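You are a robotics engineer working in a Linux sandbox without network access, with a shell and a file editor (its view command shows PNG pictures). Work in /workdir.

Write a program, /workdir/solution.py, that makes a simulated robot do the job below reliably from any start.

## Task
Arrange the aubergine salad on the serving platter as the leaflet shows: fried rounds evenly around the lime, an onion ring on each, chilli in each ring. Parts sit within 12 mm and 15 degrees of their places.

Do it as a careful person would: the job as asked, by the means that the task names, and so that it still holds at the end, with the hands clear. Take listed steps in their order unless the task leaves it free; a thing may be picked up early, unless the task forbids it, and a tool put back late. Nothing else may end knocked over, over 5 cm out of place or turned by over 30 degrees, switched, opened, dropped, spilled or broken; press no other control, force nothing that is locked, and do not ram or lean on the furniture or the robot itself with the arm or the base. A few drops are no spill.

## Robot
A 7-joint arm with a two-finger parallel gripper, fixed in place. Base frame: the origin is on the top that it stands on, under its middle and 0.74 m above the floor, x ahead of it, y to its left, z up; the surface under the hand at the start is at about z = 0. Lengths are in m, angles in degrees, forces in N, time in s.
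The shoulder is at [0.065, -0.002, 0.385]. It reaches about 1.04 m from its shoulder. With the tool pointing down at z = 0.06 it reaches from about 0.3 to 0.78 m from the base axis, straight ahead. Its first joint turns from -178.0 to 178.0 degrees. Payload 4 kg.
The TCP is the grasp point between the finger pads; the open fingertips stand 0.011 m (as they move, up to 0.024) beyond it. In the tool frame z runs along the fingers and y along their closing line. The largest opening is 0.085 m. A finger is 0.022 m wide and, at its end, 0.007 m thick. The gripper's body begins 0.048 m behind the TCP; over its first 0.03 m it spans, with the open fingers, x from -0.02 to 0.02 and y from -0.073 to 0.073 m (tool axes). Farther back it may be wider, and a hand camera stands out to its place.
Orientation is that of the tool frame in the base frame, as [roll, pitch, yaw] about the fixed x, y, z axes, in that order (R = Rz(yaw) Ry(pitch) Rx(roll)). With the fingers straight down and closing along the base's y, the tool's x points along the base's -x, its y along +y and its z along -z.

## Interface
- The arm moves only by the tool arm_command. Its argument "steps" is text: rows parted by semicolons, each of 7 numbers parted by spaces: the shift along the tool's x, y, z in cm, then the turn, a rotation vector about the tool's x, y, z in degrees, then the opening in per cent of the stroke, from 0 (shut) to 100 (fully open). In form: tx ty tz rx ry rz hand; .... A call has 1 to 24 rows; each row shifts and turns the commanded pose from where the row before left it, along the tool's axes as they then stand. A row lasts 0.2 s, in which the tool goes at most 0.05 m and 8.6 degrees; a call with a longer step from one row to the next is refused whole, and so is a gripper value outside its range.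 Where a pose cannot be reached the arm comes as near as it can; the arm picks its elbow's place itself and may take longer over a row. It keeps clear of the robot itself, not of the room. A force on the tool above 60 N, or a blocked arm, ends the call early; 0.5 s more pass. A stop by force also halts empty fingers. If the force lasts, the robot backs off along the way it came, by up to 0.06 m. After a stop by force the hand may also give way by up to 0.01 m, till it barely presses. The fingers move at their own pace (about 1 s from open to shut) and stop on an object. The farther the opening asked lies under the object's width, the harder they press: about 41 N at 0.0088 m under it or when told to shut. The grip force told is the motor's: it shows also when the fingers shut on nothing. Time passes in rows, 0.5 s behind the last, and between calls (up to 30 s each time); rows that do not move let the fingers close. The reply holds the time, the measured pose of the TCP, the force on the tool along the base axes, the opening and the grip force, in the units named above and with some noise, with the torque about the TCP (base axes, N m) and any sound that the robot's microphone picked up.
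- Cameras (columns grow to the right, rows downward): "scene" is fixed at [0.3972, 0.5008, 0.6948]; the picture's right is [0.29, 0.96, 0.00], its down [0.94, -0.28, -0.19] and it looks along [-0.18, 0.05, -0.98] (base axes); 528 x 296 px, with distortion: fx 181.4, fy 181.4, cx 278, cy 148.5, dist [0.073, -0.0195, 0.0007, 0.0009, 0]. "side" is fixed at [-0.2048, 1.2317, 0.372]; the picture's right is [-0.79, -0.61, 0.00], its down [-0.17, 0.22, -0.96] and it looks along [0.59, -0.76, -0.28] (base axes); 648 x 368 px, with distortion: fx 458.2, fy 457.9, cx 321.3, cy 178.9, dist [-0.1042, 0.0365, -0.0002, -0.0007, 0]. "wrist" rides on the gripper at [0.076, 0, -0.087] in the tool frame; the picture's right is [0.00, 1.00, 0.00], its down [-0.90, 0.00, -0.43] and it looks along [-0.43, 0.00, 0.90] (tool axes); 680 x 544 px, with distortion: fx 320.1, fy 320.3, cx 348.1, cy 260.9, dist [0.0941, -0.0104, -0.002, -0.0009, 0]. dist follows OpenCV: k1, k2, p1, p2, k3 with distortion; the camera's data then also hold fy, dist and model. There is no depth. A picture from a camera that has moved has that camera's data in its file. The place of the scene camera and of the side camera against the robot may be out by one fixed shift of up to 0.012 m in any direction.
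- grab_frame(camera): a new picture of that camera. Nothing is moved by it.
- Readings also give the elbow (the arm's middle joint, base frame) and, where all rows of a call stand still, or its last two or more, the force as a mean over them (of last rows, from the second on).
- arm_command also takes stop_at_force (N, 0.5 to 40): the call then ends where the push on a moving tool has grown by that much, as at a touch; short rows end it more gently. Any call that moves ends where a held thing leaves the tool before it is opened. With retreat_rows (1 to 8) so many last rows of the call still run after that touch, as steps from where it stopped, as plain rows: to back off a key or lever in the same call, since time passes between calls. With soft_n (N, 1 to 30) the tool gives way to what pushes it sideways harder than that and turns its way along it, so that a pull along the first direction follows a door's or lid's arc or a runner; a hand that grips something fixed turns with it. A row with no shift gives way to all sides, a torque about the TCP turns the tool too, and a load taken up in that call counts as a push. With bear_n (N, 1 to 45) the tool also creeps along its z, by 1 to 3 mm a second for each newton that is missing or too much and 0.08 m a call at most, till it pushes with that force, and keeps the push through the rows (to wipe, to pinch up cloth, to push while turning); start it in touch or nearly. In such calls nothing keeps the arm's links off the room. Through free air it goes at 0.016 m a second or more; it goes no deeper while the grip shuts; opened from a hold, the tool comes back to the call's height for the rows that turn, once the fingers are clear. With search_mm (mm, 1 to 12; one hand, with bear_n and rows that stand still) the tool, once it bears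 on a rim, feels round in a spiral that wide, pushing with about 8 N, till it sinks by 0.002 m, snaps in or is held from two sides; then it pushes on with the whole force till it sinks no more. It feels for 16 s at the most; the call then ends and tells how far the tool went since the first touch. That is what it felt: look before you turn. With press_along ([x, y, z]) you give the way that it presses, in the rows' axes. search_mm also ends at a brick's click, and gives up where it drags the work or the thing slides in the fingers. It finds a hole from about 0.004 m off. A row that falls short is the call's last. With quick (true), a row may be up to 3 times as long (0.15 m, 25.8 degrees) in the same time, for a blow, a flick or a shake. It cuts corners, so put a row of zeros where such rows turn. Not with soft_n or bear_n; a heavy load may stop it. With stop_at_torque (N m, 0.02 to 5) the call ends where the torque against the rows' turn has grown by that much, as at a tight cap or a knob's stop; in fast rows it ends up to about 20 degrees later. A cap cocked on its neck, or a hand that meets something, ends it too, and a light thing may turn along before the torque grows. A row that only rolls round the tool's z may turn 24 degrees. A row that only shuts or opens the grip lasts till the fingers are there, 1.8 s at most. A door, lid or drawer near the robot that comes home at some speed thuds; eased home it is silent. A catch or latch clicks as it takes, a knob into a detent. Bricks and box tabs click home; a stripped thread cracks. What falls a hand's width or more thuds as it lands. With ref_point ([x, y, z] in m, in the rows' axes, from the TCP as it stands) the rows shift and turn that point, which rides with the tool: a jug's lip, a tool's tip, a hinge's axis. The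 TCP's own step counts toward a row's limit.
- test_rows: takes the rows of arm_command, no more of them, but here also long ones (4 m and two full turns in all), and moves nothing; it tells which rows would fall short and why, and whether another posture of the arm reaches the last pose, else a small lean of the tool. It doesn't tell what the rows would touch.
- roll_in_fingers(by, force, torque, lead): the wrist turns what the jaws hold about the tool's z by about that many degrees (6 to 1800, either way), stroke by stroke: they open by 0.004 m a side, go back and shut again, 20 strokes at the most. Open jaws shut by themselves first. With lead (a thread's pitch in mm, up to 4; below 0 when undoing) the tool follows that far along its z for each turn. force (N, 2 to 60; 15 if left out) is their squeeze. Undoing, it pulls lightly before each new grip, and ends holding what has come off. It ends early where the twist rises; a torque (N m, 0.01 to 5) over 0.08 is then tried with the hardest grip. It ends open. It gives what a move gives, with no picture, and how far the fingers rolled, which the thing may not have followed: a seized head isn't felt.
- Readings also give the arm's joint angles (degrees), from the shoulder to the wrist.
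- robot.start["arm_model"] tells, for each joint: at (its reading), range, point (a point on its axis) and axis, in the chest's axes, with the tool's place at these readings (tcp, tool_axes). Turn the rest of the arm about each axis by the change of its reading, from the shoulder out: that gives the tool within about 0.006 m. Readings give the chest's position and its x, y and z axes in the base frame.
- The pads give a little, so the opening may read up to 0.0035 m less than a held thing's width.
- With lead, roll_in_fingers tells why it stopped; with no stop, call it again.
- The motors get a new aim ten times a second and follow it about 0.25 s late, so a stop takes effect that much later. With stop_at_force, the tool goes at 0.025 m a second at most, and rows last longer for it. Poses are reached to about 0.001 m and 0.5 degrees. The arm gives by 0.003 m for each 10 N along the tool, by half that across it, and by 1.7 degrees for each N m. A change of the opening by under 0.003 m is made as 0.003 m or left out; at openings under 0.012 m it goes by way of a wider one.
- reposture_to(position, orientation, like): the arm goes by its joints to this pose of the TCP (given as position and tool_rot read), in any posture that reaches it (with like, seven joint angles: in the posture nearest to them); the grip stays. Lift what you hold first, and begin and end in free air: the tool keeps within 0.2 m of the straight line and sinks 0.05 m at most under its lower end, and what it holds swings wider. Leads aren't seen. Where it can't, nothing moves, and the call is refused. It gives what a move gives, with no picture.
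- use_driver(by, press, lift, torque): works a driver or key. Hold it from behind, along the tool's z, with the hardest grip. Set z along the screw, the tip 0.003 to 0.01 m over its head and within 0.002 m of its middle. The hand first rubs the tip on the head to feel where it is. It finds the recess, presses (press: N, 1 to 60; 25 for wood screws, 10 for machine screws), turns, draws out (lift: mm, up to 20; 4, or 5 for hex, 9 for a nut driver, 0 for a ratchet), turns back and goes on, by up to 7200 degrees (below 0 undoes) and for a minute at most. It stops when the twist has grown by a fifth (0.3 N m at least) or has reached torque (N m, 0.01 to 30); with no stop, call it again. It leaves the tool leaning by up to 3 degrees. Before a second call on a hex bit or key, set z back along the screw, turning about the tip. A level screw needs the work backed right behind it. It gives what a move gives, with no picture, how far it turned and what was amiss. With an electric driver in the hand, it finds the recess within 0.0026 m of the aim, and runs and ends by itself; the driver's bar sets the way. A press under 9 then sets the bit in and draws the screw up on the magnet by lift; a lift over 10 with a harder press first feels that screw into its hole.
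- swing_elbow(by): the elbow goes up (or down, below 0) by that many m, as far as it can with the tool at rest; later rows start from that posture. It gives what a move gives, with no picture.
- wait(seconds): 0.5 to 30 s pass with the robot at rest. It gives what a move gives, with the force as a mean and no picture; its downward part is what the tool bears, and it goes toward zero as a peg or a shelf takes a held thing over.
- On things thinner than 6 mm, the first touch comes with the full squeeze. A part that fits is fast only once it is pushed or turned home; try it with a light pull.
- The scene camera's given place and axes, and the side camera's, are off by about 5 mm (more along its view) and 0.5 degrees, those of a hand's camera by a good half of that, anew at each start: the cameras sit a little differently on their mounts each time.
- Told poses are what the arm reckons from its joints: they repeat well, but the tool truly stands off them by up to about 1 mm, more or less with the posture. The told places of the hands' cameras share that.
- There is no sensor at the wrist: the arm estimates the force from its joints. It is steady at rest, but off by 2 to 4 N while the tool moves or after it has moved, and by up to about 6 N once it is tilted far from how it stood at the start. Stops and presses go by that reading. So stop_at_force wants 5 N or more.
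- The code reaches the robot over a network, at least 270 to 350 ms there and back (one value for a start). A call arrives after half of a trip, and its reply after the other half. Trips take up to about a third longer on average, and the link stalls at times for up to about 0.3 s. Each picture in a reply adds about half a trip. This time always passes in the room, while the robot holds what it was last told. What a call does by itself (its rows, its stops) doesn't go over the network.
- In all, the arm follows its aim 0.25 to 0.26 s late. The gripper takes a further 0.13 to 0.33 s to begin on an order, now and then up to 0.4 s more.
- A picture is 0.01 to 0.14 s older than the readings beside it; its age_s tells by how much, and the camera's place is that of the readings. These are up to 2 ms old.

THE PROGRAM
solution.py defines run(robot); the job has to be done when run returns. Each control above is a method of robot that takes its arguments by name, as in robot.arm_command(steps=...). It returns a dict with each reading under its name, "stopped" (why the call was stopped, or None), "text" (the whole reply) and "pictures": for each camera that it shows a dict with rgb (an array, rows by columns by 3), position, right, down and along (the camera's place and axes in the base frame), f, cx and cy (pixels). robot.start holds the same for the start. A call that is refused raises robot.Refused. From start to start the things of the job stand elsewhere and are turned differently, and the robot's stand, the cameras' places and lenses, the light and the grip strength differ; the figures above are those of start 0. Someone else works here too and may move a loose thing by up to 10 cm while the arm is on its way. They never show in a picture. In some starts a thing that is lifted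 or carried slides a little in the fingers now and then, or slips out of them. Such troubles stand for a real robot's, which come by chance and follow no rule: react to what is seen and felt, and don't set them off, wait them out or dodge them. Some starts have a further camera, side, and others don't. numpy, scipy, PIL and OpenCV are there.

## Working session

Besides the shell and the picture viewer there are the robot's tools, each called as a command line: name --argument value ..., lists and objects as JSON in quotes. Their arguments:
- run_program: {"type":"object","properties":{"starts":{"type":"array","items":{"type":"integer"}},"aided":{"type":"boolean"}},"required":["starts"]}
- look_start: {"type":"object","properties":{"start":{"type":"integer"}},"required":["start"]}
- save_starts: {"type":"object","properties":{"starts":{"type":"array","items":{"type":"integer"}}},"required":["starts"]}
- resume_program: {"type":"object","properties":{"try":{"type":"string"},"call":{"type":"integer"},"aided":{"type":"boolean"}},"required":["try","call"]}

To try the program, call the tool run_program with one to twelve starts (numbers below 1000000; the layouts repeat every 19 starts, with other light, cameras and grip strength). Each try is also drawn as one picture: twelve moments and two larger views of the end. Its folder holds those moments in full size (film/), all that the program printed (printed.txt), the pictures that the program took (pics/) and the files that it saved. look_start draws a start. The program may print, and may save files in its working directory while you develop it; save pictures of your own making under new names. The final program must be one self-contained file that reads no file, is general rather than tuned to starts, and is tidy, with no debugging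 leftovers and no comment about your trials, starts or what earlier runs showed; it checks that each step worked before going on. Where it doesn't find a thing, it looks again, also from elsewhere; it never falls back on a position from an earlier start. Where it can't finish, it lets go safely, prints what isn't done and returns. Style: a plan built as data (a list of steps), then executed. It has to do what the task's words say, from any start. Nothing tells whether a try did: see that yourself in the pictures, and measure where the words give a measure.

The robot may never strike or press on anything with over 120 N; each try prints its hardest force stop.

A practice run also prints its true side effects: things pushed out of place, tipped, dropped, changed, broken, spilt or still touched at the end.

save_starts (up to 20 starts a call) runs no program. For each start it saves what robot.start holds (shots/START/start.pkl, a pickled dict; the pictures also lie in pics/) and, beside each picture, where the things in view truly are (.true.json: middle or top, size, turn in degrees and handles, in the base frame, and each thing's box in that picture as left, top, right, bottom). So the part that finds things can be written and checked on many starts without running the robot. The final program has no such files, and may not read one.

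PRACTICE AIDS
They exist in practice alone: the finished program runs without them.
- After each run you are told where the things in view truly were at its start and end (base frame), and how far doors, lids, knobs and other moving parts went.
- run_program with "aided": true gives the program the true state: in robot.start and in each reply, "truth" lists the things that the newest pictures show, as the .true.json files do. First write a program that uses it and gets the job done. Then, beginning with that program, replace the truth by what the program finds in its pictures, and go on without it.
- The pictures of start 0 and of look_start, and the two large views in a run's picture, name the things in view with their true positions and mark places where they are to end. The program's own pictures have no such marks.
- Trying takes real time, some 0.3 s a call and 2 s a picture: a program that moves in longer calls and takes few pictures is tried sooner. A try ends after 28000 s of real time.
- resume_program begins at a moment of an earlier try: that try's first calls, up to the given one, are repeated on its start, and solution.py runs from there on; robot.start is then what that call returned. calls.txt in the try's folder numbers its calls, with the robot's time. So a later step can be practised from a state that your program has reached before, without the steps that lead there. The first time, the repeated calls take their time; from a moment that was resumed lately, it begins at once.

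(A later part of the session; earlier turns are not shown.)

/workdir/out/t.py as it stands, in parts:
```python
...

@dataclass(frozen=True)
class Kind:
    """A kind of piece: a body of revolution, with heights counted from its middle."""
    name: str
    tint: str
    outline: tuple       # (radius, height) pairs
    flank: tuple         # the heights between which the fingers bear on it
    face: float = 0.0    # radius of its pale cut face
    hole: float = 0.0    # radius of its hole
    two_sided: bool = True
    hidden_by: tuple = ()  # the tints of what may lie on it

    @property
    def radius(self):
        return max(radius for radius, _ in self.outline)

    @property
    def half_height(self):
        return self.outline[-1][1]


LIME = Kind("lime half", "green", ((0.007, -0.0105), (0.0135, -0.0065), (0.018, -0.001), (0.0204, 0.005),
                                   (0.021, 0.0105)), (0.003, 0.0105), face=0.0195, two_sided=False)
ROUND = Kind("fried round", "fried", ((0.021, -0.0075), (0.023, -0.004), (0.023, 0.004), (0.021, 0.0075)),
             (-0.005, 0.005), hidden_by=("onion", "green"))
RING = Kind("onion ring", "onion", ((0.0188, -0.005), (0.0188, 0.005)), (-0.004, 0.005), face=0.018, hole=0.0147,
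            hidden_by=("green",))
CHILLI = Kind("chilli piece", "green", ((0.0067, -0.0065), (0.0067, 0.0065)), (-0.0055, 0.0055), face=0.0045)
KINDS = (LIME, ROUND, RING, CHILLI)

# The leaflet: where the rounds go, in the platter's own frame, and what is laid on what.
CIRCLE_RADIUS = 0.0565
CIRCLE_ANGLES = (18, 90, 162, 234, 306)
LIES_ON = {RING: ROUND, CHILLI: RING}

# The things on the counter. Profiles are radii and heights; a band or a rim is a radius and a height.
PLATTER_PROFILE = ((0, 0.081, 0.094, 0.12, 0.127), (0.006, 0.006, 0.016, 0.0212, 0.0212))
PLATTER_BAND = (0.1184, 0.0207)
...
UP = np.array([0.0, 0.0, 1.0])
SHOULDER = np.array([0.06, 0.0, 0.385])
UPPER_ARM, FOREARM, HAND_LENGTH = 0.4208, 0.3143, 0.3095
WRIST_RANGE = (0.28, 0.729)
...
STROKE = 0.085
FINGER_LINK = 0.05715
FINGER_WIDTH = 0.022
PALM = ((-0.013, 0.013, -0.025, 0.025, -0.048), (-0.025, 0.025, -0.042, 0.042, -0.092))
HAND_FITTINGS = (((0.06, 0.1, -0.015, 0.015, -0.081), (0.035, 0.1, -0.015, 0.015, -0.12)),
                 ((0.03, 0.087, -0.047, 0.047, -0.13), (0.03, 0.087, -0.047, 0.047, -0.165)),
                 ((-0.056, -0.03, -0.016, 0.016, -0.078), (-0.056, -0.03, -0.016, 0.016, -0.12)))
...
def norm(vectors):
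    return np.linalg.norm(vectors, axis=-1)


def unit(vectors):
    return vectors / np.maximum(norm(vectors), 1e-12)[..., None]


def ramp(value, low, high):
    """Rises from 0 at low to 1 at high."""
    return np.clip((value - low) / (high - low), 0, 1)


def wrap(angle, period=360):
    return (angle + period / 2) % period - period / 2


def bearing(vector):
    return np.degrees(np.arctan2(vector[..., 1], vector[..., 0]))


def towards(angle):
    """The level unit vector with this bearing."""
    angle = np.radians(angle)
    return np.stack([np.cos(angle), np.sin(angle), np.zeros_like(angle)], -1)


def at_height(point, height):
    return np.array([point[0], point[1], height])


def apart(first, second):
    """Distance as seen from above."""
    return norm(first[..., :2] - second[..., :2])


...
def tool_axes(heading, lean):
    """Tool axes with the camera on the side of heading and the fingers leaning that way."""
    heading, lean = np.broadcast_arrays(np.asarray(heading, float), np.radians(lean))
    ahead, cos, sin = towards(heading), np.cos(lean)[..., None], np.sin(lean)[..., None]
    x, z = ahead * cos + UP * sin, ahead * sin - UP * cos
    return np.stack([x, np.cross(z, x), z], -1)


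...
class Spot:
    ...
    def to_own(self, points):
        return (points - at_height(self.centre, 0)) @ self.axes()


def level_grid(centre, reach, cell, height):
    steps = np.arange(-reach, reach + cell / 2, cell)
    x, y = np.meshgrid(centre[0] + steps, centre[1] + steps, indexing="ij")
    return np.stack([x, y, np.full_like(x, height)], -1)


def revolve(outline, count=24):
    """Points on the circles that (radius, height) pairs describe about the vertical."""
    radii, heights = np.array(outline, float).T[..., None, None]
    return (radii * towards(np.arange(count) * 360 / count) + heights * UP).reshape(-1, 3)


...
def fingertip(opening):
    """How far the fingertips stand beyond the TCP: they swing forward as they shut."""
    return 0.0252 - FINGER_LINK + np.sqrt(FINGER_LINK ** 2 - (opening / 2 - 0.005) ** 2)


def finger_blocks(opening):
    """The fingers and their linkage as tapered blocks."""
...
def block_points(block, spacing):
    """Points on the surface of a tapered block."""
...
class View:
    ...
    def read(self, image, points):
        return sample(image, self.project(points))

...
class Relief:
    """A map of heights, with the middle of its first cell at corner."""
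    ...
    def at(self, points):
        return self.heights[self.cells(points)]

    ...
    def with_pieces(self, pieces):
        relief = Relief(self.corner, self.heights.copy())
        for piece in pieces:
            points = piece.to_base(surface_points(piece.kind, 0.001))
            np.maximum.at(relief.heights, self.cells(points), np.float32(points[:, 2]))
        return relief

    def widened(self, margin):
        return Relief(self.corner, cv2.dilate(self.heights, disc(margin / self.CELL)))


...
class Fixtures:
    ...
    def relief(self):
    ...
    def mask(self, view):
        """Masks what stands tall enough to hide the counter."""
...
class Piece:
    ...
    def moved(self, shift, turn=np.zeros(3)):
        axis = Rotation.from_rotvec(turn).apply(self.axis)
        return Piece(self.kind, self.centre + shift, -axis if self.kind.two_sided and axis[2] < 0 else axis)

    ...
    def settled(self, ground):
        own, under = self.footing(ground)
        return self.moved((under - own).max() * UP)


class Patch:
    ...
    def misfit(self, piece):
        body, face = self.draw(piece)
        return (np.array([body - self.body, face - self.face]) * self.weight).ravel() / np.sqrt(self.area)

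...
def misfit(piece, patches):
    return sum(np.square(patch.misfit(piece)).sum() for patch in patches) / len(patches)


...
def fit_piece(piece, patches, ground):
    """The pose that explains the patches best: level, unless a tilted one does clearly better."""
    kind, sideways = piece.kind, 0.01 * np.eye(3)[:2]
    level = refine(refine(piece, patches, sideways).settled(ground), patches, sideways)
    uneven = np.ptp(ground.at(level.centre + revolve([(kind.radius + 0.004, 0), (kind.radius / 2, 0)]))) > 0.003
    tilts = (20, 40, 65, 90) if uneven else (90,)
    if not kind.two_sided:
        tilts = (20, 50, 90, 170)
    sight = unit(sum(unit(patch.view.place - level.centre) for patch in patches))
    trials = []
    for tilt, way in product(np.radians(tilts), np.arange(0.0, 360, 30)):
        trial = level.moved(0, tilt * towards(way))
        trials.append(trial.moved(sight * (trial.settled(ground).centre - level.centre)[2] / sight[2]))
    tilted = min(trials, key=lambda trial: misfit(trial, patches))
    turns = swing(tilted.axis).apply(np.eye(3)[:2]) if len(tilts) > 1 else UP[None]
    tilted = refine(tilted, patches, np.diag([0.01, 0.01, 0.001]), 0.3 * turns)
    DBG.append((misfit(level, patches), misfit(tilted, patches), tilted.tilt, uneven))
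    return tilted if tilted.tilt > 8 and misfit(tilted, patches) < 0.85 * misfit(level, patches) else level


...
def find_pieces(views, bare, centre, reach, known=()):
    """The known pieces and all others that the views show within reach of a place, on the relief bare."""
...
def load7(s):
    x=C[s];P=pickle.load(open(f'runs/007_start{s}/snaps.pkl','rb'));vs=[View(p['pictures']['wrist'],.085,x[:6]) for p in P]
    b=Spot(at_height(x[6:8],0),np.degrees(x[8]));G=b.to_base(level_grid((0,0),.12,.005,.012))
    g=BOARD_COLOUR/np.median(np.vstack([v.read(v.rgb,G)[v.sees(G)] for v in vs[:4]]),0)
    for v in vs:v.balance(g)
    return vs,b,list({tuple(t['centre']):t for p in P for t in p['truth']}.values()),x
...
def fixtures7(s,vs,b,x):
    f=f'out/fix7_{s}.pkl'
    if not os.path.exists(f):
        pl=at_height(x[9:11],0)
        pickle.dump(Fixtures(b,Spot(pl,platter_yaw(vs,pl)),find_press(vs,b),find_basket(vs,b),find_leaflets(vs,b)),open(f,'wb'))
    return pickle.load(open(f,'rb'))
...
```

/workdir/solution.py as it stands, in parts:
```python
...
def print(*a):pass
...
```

View /workdir/start0/pics/000_side.png

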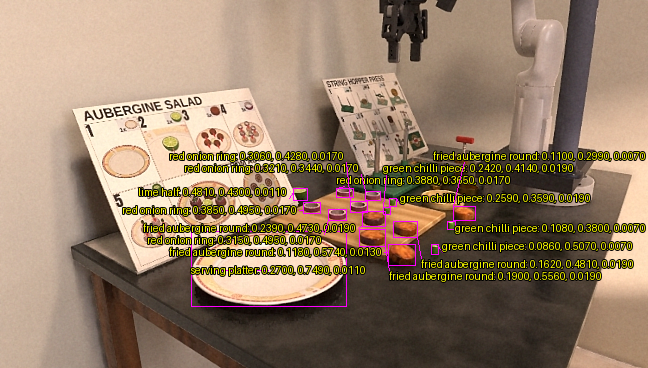

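```bash
cd /workdir && python - <<'E'
s=open('src/g_pieces.py').read()
s=s.replace('misfit(tilted, patches) < 0.85 * misfit(level, patches) else','misfit(tilted, patches) < 0.7 * misfit(level, patches) else')
open('src/g_pieces.py','w').write(s)
s=open('src/a_head.py').read()
a=s.index('@dataclass(frozen=True)');b=s.index('KINDS = ')
s=s[:a]+'''@dataclass(frozen=True)
class Kind:
    """A kind of piece: a body of revolution, with heights counted from its middle."""
    name: str
    tint: str
    outline: tuple          # (radius, height) pairs
    flank: tuple            # the heights between which the fingers bear on it
    depths: tuple           # how far the fingertips may reach below the flank's middle
    topples: float          # it falls upright if let go with less tilt than this
    face: float = 0.0       # radius of its pale cut face
    hole: float = 0.0       # radius of its hole
    two_sided: bool = True
    hidden_by: tuple = ()   # the tints of what may lie on it

    @property
    def radius(self):
        return max(radius for radius, _ in self.outline)

    @property
    def width(self):
        return 2 * self.radius

    @property
    def half_height(self):
        return self.outline[-1][1]


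LIME = Kind("lime half", "green",
            ((0.007, -0.0105), (0.0135, -0.0065), (0.018, -0.001), (0.0204, 0.005), (0.021, 0.0105)),
            flank=(0.003, 0.0105), depths=(0.009,), topples=80, face=0.0195, two_sided=False)
ROUND = Kind("fried round", "fried", ((0.021, -0.0075), (0.023, -0.004), (0.023, 0.004), (0.021, 0.0075)),
             flank=(-0.005, 0.005), depths=(0.0055,), topples=55, hidden_by=("onion", "green"))
RING = Kind("onion ring", "onion", ((0.0188, -0.005), (0.0188, 0.005)),
            flank=(-0.004, 0.005), depths=(0.0045,), topples=55, face=0.018, hole=0.0147, hidden_by=("green",))
CHILLI = Kind("chilli piece", "green", ((0.0067, -0.0065), (0.0067, 0.0065)),
              flank=(-0.006, 0.006), depths=(-0.001, 0.001, 0.005), topples=30, face=0.0045)
'''+s[b:]
s=s.replace('''FINGER_LINK =''','''SQUEEZE = 0.003
RELEASE_GAP = 0.006
CLEARANCE = 0.002
HOVER = 0.035
FINGER_LINK =''')
open('src/a_head.py','w').write(s)
E
cat >> src/c_hand.py <<'E'

@lru_cache(maxsize=None)
def hand_points(narrow, wide):
    """Points on the hand and wrist, for fingers that move between two openings."""
    points = [block_points(block, 0.012) for block in (PALM, *HAND_FITTINGS, *finger_blocks(wide))]
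    for block in finger_blocks(narrow) + finger_blocks(wide):
        fine = block_points(block, 0.0045)
        points.append(fine[fine[:, 2] > fingertip(wide) - 0.02])
    points.append(revolve([(0.04 if back < 0.13 else 0.048, -back) for back in np.arange(0.09, 0.37, 0.02)], 18))
    return np.float32(np.vstack(points))

E
cat > src/h_plan.py <<'E'

# ---------------------------------------------------------------- choosing poses for the hand

@dataclass
class Pose:
    """A pose of the TCP with the fingers closing level, or an array of such poses."""
    place: np.ndarray
    heading: np.ndarray
    lean: np.ndarray

    def __getitem__(self, index):
        return Pose(self.place[index], self.heading[index], self.lean[index])

    @property
    def axes(self):
        return tool_axes(self.heading, self.lean)

    @property
    def wrist(self):
        """The wrist's place, from the shoulder."""
        return self.place - HAND_LENGTH * self.axes[..., 2] - SHOULDER

    @property
    def twist(self):
        return wrap(self.heading - bearing(self.wrist))

    def raised(self, height):
        return Pose(self.place + np.asarray(height)[..., None] * UP, self.heading, self.lean)

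    def to_base(self, points):
        return points @ np.float32(np.swapaxes(self.axes, -1, -2)) + np.float32(self.place[..., None, :])

    def holding(self, held):
        """Where a piece is that is given in the tool's frame."""
        return Piece(held.kind, self.place + self.axes @ held.centre, self.axes @ held.axis)

    def held(self, piece):
        """A piece in the tool's frame."""
        return Piece(piece.kind, (piece.centre - self.place) @ self.axes, piece.axis @ self.axes)

    def strain(self):
        """How awkward the pose is for the arm with its elbow up; infinite where it is out of reach."""
        wrist = self.wrist
        span, out = norm(wrist), norm(wrist[..., :2])
        fold = np.arccos(np.clip((span ** 2 + FOREARM ** 2 - UPPER_ARM ** 2) / (2 * span * FOREARM), -1, 1))
        pitch = (np.arctan2(wrist[..., 2], out) - fold)[..., None]
        forearm = np.cos(pitch) * towards(bearing(wrist)) + np.sin(pitch) * UP
        bend = np.degrees(np.arccos(np.clip((forearm * self.axes[..., 2]).sum(-1), -1, 1)))
        reached = (span > WRIST_RANGE[0]) & (span < WRIST_RANGE[1]) & (out > 0.24) & (bend < 110) & (abs(self.twist) < 150)
        sideways = self.lean * np.sin(np.radians(self.twist))
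        cost = (self.twist / 110) ** 2 + (sideways / 40) ** 2 + ramp(span, 0.715, 0.735) + ramp(out, 0.34, 0.24)
        return np.where(reached, cost, np.inf)


class Room:
    """Tells how high the hand has to be to keep clear of a relief, with more or less to spare."""
    MARGINS = ((0.006, 0.0), (0.003, 0.7), (0.0015, 2.5))   # sideways margins, and the cost of having no more

    def __init__(self, relief):
        tall = Relief(relief.corner, relief.heights * (relief.heights > 0.045)).widened(0.006)
        self.relief = Relief(relief.corner, np.maximum(relief.heights, tall.heights))
        self.layers = [self.relief.widened(margin).heights for margin, _ in self.MARGINS]
        self.costs = np.array([[cost] for _, cost in self.MARGINS])

    def lifts(self, poses, points):
        """For each margin and pose, how far the pose has to be raised to free these points of the tool."""
        points = poses.to_base(points)
        cells = self.relief.cells(points)
        return np.maximum([(layer[cells] - points[..., 2]).max(-1) + CLEARANCE for layer in self.layers], 0)


@dataclass
class Choice:
    """A pose chosen for taking or putting a piece; false where there is none."""
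    cost: float = np.inf
    pose: Pose = None
    opening: float = STROKE

    def __bool__(self):
        return bool(np.isfinite(self.cost))

    def __lt__(self, other):
        return self.cost < other.cost


@dataclass
class Goal:
    """Where a piece may be set down: places for the middle of its underside, each with a cost."""
    places: np.ndarray
    costs: np.ndarray
    final: bool


LEANS = np.arange(-45.0, 66, 5)
HEADINGS = np.arange(0.0, 360, 10)


def combinations(*ranges):
    return [values.ravel() for values in np.meshgrid(*ranges, indexing="ij")]


def cheapest(costs, poses, lifts, openings):
    margin, index = np.unravel_index(costs.argmin(), costs.shape)
    return Choice(costs[margin, index], poses[index].raised(lifts[margin, index]), openings[index])


def grip_cost(piece, poses):
    """How poorly the pads would bear on the piece."""
    kind, axes = piece.kind, poses.axes
    flank = (piece.centre + np.linspace(*kind.flank, 12)[:, None] * piece.axis - poses.place[..., None, :]) @ axes
    inside = np.minimum(FINGER_WIDTH / 2 - abs(flank[..., 0]), fingertip(kind.width) - flank[..., 2])
    contact = ramp(inside, 0, 0.0025).mean(-1) * np.ptp(kind.flank)
    askew = np.degrees(np.arcsin(np.clip(abs(axes[..., 1] @ piece.axis), 0, 1)))
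    if kind is CHILLI:
        askew = np.minimum(askew, 100 - askew)
    return np.where((contact > 0.0025) & (askew < 45), (0.005 / (contact + 1e-6)) ** 2 + (askew / 10) ** 2, np.inf)


def choose_take(piece, room, lean, headings, failed):
    """The best way to take a piece with this lean, shunning the poses that have failed."""
    kind, tip = piece.kind, fingertip(piece.kind.width)
    heading, along, depth = combinations(headings, np.linspace(-0.014, 0.014, 9), kind.depths)
    place = piece.centre + np.mean(kind.flank) * piece.axis
    corner = tip * np.cos(np.radians(lean)) + FINGER_WIDTH / 2 * abs(np.sin(np.radians(lean)))
    axes = tool_axes(heading, lean)
    offset = (along[:, None] * axes[..., 0] + tip * axes[..., 2]) * [1, 1, 0]
    poses = Pose(place - offset, heading, np.full_like(heading, lean)).raised(corner - depth)
    costs = poses.strain() + 0.1 * (along / 0.01) ** 2
    for pose in failed:
        unlike = np.hypot(wrap(heading - pose.heading, 180) / 30, (lean - pose.lean) / 30)
        costs += 3 * np.exp(-unlike ** 2) * (apart(pose.place, piece.centre) < 0.05)
    usable = np.isfinite(costs + grip_cost(piece, poses))
    if not usable.any():
        return Choice()
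    poses, costs, choices = poses[usable], costs[usable], []
    for gap, gap_cost in ((0.012, 0), (0.006, 1.2)):
        lifts = room.lifts(poses, hand_points(kind.width, kind.width + gap))
        total = costs + gap_cost + room.costs + [grip_cost(piece, poses.raised(lift)) for lift in lifts]
        choices.append(cheapest(total, poses, lifts, np.full(len(costs), kind.width + gap)))
    return min(choices)


def squared_up(held):
    """A piece in the tool's frame, once the pads have centred it and turned it square to them."""
    lengthwise = abs(held.axis[1]) > 0.75
    return Piece(held.kind, held.centre * [1, 0, 1], unit(held.axis * ([0, 1, 0] if lengthwise else [1, 0, 1])))


def choose_put(held, goal, room, bound=np.inf):
    """The best way to set down a held piece. Off the platter it may also be laid ready to be stood up."""
    kind = held.kind
    index, heading, lean = combinations(np.arange(len(goal.places)), HEADINGS, LEANS)
    heading = heading + bearing(goal.places - SHOULDER)[index]
    axes = tool_axes(heading, lean)
    axis, body = axes @ held.axis, held.to_base(revolve(kind.outline))
    place = goal.places[index] - axes @ held.centre * [1, 1, 0]
    poses = Pose(place, heading, lean).raised(0.001 - (axes[:, 2] @ body.T).min(1))
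    tilt = np.degrees(np.arccos(np.clip(abs(axis[:, 2]) if kind.two_sided else axis[:, 2], -1, 1)))
    if goal.final:
        askew = np.where(tilt < 0.4 * kind.topples, (7 * tilt / kind.topples) ** 2, np.inf)
    else:
        crosswise = wrap(bearing(axis) - bearing(place - SHOULDER), 180)
        laid = np.where(abs(tilt - 90) < 10, 12 + (crosswise / 20) ** 2 + ((tilt - 90) / 5) ** 2, np.inf)
        askew = np.where(tilt < kind.topples, (3 * tilt / kind.topples) ** 2, laid)
    costs = goal.costs[index] + poses.strain() + askew + ((lean - 28) / 45) ** 2
    usable = np.flatnonzero(costs < bound)
    usable = usable[np.argsort(costs[usable])[:250]]
    if not len(usable):
        return Choice()
    poses, opening = poses[usable], kind.width + RELEASE_GAP
    drops = room.lifts(poses, hand_points(kind.width, opening))
    total = costs[usable] + room.costs + np.where(drops < 0.011, (drops / 0.004) ** 2, np.inf)
    return cheapest(total, poses, drops, np.full(len(usable), opening))


def choose_transfer(piece, goal, room, failed, bound=np.inf):
    """The best way to take a piece such that it can be put at the goal, with the cost of both."""
    best = Choice()
    headings = HEADINGS + bearing(piece.axis if piece.tilt > 1 else piece.centre - SHOULDER)
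    sides = np.split(headings - 90, 2) if piece.tilt > 1 else [headings]
    for take in sorted(choose_take(piece, room, lean, side, failed) for lean in LEANS for side in sides):
        left = min(best.cost, bound) - take.cost if take else 0
        if left > 0:
            put = choose_put(squared_up(take.pose.held(piece)), goal, room, left)
            best = min(best, replace(take, cost=take.cost + put.cost))
    return best

E
python - <<'E'
import json,glob
print(open(glob.glob('/workdir/shots/0/pics/*scene*.true.json')[0]).read()[:600])
E
(cat src/[a-h]_*.py dev/load7.py; cat <<'E'
for s in C:
    vs,b,T,x=load7(s);F=fixtures7(s,vs,b,x);bare=F.relief()
    for v in vs:F.mask(v)
    pickle.dump([(KINDS.index(p.kind),p.centre,p.axis) for p in find_pieces(vs,bare,b.centre,.5)],open(f'out/pcs7_{s}.pkl','wb'))
E
) > out/t.py && time OMP_NUM_THREADS=1 python out/t.py
```

```text
{"time_s": 0.0, "things": [{"name": "serving platter", "centre": [0.27, 0.749, 0.011], "size": [0.252, 0.252, 0.021], "yaw": -85.0, "tilt": 0, "foot_top_z": [0.0, 0.021], "box": [298, 104, 364, 168]}, {"name": "lime half", "centre": [0.481, 0.43, 0.011], "size": [0.042, 0.042, 0.021], "yaw": -180.0, "tilt": 0, "foot_top_z": [0.0, 0.021], "box": [261, 208, 272, 222]}, {"name": "fried aubergine round", "centre": [0.118, 0.574, 0.013], "size": [0.046, 0.046, 0.015], "yaw": -178.0, "tilt": 16, "foot_top_z": [0.0, 0.027], "box": [270, 108, 281, 118]}, {"name": "red onion ring", "centre": [0.388, 0.
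real	1m53.203s
user	1m42.062s
sys	0m1.495s
```

```bash
cd /workdir && cat >> src/h_plan.py <<'E'

def spare_places(kind, board, relief):
    """A goal of a few bare places within easy reach, on the board if there is room."""
    x, y = combinations(np.arange(-0.3, 0.11, 0.01), np.arange(-0.12, 0.15, 0.01))
    places = board.to_base(np.column_stack([x, y, 0 * x]))
    places[:, 2] = relief.at(places)
    around = level_grid((0, 0), 0.08, 0.004, 0).reshape(-1, 3)
    rise = relief.at(places[:, None] + around) - places[:, 2:]
    even, free = (np.where(bump > 0.002, norm(around), 0.08).min(1) for bump in (abs(rise), rise))
    costs = ((0.08 - free) / 0.03) ** 2 + ((apart(places, SHOULDER) - 0.5) / 0.08) ** 2 + 1.5 * (places[:, 2] == 0)
    chosen = []
    for index in np.argsort(costs + 100 * (even < kind.radius + 0.015)):
        if len(chosen) < 4 and all(apart(places[index], places[chosen]) > 0.06):
            chosen.append(index)
    return Goal(places[chosen], costs[chosen], final=False)

E
cat > dev/virt.py <<'E'
import sys
def desc(c): 
    return f"cost {c.cost:.1f} lean {c.pose.lean:.0f} tw {c.pose.twist:.0f} op {c.opening*1000:.0f}" if c else 'NONE'
def virt(F,P,verbose=True):
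    bare=F.relief();pl=F.platter
    slots=sorted([pl.to_base(CIRCLE_RADIUS*towards(float(a))) for a in CIRCLE_ANGLES],key=lambda p:-apart(p,SHOULDER))
    steps=[(LIME,pl.centre,.006)]+[(k,p,z) for k,z in((ROUND,.006),(RING,.021),(CHILLI,.021)) for p in slots]
    done=[];line=''
    for kind,place,z in steps:
        for it in range(4):
            out=unit(place-pl.centre) if kind is ROUND else np.zeros(3);sh=np.array([0,.003]) if kind is ROUND else np.zeros(1)
            goal=Goal(at_height(place,z)+sh[:,None]*out,(sh/.003)**2,True)
            best,bp=Choice(),None
            for p in [p for p in P if p.kind is kind]:
                room=Room(bare.with_pieces([q for q in P+done if q is not p]))
                c=choose_transfer(p,goal,room,[],best.cost)
                if c<best:best,bp,br=c,p,room
            direct=best.cost
            if best.cost>11 and it==0 or not best:
                best=Choice()
                for p in [p for p in P if p.kind is kind]:
                    rel=bare.with_pieces([q for q in P+done if q is not p]);room=Room(rel);g=spare_places(kind,F.board,rel)
                    c=choose_transfer(p,g,room,[],best.cost)
                    if c<best:best,bp,br,goal=c,p,room,g
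            if not best: print('  STUCK',kind.name,[(F.board.to_own(p.centre),p.tilt) for p in P if p.kind is kind]);break
            held=squared_up(best.pose.held(bp));put=choose_put(held,goal,br);q=put.pose.holding(held)
            rel=bare.with_pieces([q for q in P+done if q is not bp]);drop=(q.centre-q.settled(rel).centre)[2]
            line+=f' {kind.name[0]}{best.cost:.1f}/{best.pose.lean:.0f}'+('' if goal.final else '*')
            if verbose and (best.cost>7 or not goal.final):print('  ',kind.name,'final' if goal.final else f'STAGE({direct:.1f})',F.board.to_own(bp.centre),'tilt %.0f'%bp.tilt,desc(best),'grip %.1f'%grip_cost(bp,best.pose),'| put',desc(put),'drop %.1f tilt %.0f'%(drop*1000,q.tilt))
            P.remove(bp);q=q.moved(0)
            if q.tilt<kind.topples:q=Piece(kind,q.centre)
            (done if goal.final else P).append(q.settled(rel))
            if goal.final:break
    print(line)
E
(cat src/[a-h]_*.py dev/load7.py dev/virt.py; cat <<'E'
for s in C:
    F=pickle.load(open(f'out/fix7_{s}.pkl','rb'));P=[Piece(KINDS[k],c,a) for k,c,a in pickle.load(open(f'out/pcs7_{s}.pkl','rb'))]
    print(s,'platter',round(apart(F.platter.centre,SHOULDER),3));t0=time.time();virt(F,P);print('  time',round(time.time()-t0))
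E
) > out/t.py && time OMP_NUM_THREADS=1 timeout 570 python -u out/t.py
```

```text
1 platter 0.848
   chilli piece STAGE(inf) [-0.19 -0.05  0.01] tilt 90 cost 3.7 lean -45 tw -31 op 25 grip 0.8 | put cost 2.4 lean 35 tw 0 op 19 drop 5.1 tilt 10
 l1.5/20 f0.5/40 f1.5/35 f1.7/35 f0.6/20 f1.8/0 o0.9/40 o0.9/30 o0.9/30 o1.1/20 o2.2/20 c5.6/40 c5.5/30 c5.6/30 c6.1/20 c3.7/-45* c5.5/30
  time 119
10 platter 0.873
   onion ring final [-0.21 -0.18  0.01] tilt 0 cost 7.8 lean 10 tw -12 op 44 grip 1.9 | put cost 1.7 lean 20 tw 0 op 44 drop 1.0 tilt 10
 l1.6/25 f0.6/45 f1.8/40 f2.4/45 f0.6/25 f0.7/30 o1.0/45 o0.9/40 o1.3/35 o1.2/-5 o7.8/10 c5.7/45 c5.6/40 c5.8/35 c5.9/35 c6.2/20
  time 66
11 platter 0.916
   fried round final [0.04 0.08 0.02] tilt 0 cost 7.5 lean 50 tw 0 op 58 grip 0.4 | put cost 7.0 lean 60 tw 42 op 52 drop 6.0 tilt 10
   onion ring STAGE(14.2) [-0.08 -0.2   0.01] tilt 0 cost 7.6 lean -20 tw -8 op 44 grip 2.7 | put cost 1.0 lean -15 tw 0 op 44 drop 1.0 tilt 5
 l2.6/40 f1.5/55 f3.1/50 f7.5/50 f0.9/35 f1.6/30 o1.7/55 o1.4/50 o1.5/45 o0.9/35 o7.6/-20* o0.8/30 c4.7/60 c5.8/50 c5.7/45 c5.6/35 c6.9/55
  time 128
12 platter 0.833
 l1.3/25 f0.5/35 f1.3/35 f2.1/35 f0.7/25 f0.6/25 o0.8/35 o0.8/35 o0.9/30 o0.9/25 o2.5/35 c5.3/45 c5.5/30 c5.5/30 c5.6/20 c5.6/20
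  time 120
17 platter 0.632
   chilli piece final [-0.06 -0.15  0.01] tilt 0 cost 7.1 lean 60 tw -147 op 25 grip 1.1 | put cost 2.6 lean 60 tw 0 op 19 drop 6.4 tilt 0
   chilli piece STAGE(inf) [-0.03 -0.17  0.01] tilt 90 cost 4.4 lean -45 tw 17 op 25 grip 1.7 | put cost 2.4 lean 35 tw 0 op 19 drop 5.1 tilt 10
 l0.6/15 f0.5/25 f0.9/15 f1.4/10 f0.9/0 f1.0/-5 o0.8/35 o0.8/30 o1.0/5 o1.6/0 o1.6/0 c3.9/25 c5.5/30 c5.7/10 c7.1/60 c4.4/-45* c5.5/30
  time 95
2 platter 0.79
real	9m30.031s
user	9m6.683s
sys	0m3.082s
```

```bash
cd /workdir && python - <<'E'
s=open('src/c_hand.py').read()
a=s.index('@lru_cache(maxsize=None)\ndef hand_points')
s=s[:a]+'''@lru_cache(maxsize=None)
def hand_points(narrow, wide):
    """Points on the hand and wrist, for fingers that move between two openings."""
    points = [block_points(block, 0.008) for block in (PALM, *HAND_FITTINGS)]
    points += [block_points(block, 0.004) for block in finger_blocks(narrow) + finger_blocks(wide)]
    points.append(revolve([(0.04 if back < 0.13 else 0.048, -back) for back in np.arange(0.09, 0.37, 0.01)], 32))
    return np.vstack(points)


@lru_cache(maxsize=None)
def underside(narrow, wide, lean):
    """The points of the leaning hand that show from below; those far from the fingertips hang a little lower."""
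    points, axes = hand_points(narrow, wide), tool_axes(0, lean)
    points = points[np.argsort(points @ axes[2])]
    far = ramp(-points[:, 2:], 0.02, 0.07)
    cell = np.where(far > 0, 0.008, 0.002)
    _, lowest = np.unique(np.hstack([np.round(points @ axes[:2].T / cell), cell]), axis=0, return_index=True)
    return np.float32(points - 0.006 * far * axes[2])[lowest]

'''
open('src/c_hand.py','w').write(s)
s=open('src/h_plan.py').read()
a=s.index('    def lifts(');b=s.index('@dataclass\nclass Choice')
s=s[:a]+'''    def lifts(self, poses, narrow, wide):
        """For each margin and pose, how far the hand has to be raised to be free at these openings."""
        lifts = np.zeros((len(self.layers), len(poses.lean)))
        for lean in np.unique(poses.lean):
            points = poses[poses.lean == lean].to_base(underside(narrow, wide, lean))
            cells = self.relief.cells(points)
            lifts[:, poses.lean == lean] = [(layer[cells] - points[..., 2]).max(-1) for layer in self.layers]
        return np.maximum(lifts + CLEARANCE, 0)


'''+s[b:]
s=s.replace('room.lifts(poses, hand_points(kind.width, kind.width + gap))','room.lifts(poses, kind.width, kind.width + gap)')
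s=s.replace('room.lifts(poses, hand_points(kind.width, opening))','room.lifts(poses, kind.width, opening)')
s=s.replace('LEANS = np.arange(-45.0, 66, 5)','LEANS = sorted(np.arange(-35.0, 66, 5), key=lambda lean: abs(lean - 35))')
s=s.replace('def choose_take(piece, room, lean, headings, failed):','def choose_take(piece, room, lean, headings, failed, bound):')
s=s.replace('usable = np.isfinite(costs + grip_cost(piece, poses))','usable = costs + grip_cost(piece, poses) < bound')
s=s.replace(' + askew + ((lean - 28) / 45) ** 2',' + askew')
s=s.replace('''        cost = (self.twist / 110) ** 2 + (sideways / 40) ** 2 + ramp(span, 0.715, 0.735) + ramp(out, 0.34, 0.24)
''','''        cost = ((self.twist / 100) ** 2 + (sideways / 40) ** 2 + ((self.lean - 28) / 60) ** 2
                + ramp(span, 0.715, 0.735) + ramp(out, 0.34, 0.24))
''').replace('abs(self.twist) < 150','abs(self.twist) < 140')
a=s.index('    for take in sorted(choose_take');b=s.index('def spare_places')
s=s[:a]+'''    for lean, side in product(LEANS, sides):
        take = choose_take(piece, room, lean, side, failed, bound)
        if take.cost < bound:
            put = choose_put(squared_up(take.pose.held(piece)), goal, room, bound - take.cost)
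            best = min(best, replace(take, cost=take.cost + put.cost))
            bound = min(bound, best.cost)
    return best


'''+s[b:]
open('src/h_plan.py','w').write(s)
E
(cat src/[a-h]_*.py dev/load7.py dev/virt.py; cat <<'E'
print(len(underside(.046,.058,30.)))
for s in (2,3,4,5,7):
    F=pickle.load(open(f'out/fix7_{s}.pkl','rb'));P=[Piece(KINDS[k],c,a) for k,c,a in pickle.load(open(f'out/pcs7_{s}.pkl','rb'))]
    print(s,'platter',round(apart(F.platter.centre,SHOULDER),3));t0=time.time();virt(F,P);print('  time',round(time.time()-t0))
E
) > out/t.py && time OMP_NUM_THREADS=1 timeout 570 python -u out/t.py
```

```text
1083
2 platter 0.79
   chilli piece STAGE(19.8) [-0.15 -0.12  0.01] tilt 90 cost 8.8 lean 55 tw -139 op 19 grip 2.7 | put cost 1.3 lean -30 tw 0 op 19 drop 2.1 tilt 175
 l0.5/25 f0.5/30 f1.3/25 f1.5/15 f0.6/15 f1.6/15 o0.8/30 o1.0/25 o1.0/20 o1.2/40 o3.7/0 c4.3/35 c4.3/65 c5.6/25 c5.6/25 c8.8/55* c5.5/30
  time 20
3 platter 0.77
   chilli piece STAGE(15.8) [-0.15 -0.08  0.01] tilt 90 cost 6.5 lean 60 tw -105 op 25 grip 0.9 | put cost 1.2 lean -25 tw 0 op 19 drop 2.7 tilt 175
 l0.5/25 f0.5/30 f1.4/20 f1.7/20 f1.0/5 f2.7/20 o0.8/30 o0.8/30 o0.9/30 o0.9/15 o0.9/15 c4.9/55 c4.1/65 c4.4/65 c4.7/65 c6.5/60* c5.5/30
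  time 18
4 platter 0.763
   chilli piece STAGE(14.9) [ 0.15 -0.04  0.01] tilt 90 cost 6.9 lean -10 tw -30 op 25 grip 0.5 | put cost 5.1 lean 65 tw -45 op 19 drop 1.0 tilt 15
 l0.5/25 f0.5/30 f1.3/25 f1.5/20 f0.7/25 f0.7/35 o0.8/30 o0.9/25 o0.9/15 o1.6/5 o1.8/0 c5.3/65 c5.6/25 c5.6/15 c5.7/10 c6.9/-10* c5.5/30
  time 19
5 platter 0.83
   chilli piece STAGE(inf) [ 0.04 -0.14  0.01] tilt 86 cost 17.1 lean -30 tw 29 op 25 grip 2.1 | put cost 13.0 lean 0 tw -91 op 19 drop 1.1 tilt 90
   chilli piece STAGE(inf) [-0.08 -0.05  0.02] tilt 90 cost 4.9 lean 45 tw 0 op 25 grip 0.9 | put cost 3.1 lean -35 tw 0 op 19 drop 5.1 tilt 170
 l0.5/25 f0.5/35 f1.6/30 f1.6/30 f0.8/30 f1.4/10 o0.8/35 o0.8/30 o1.1/30 o1.3/10 o6.2/5 c4.9/65 c4.0/65 c5.5/65 c5.7/15 c17.1/-30* c4.9/45* c5.5/30
  time 27
7 platter 0.827
   onion ring final [-0.11 -0.2   0.01] tilt 0 cost 7.4 lean 45 tw 119 op 44 grip 1.1 | put cost 0.1 lean 45 tw 0 op 44 drop 1.0 tilt 0
 l0.9/5 f0.5/35 f1.5/30 f1.9/35 f1.2/20 f1.5/15 o0.8/35 o0.8/30 o0.9/30 o0.9/25 o7.4/45 c4.9/65 c5.1/60 c5.5/30 c5.6/25 c5.9/15
  time 37
real	2m2.160s
user	1m57.107s
sys	0m1.016s
```

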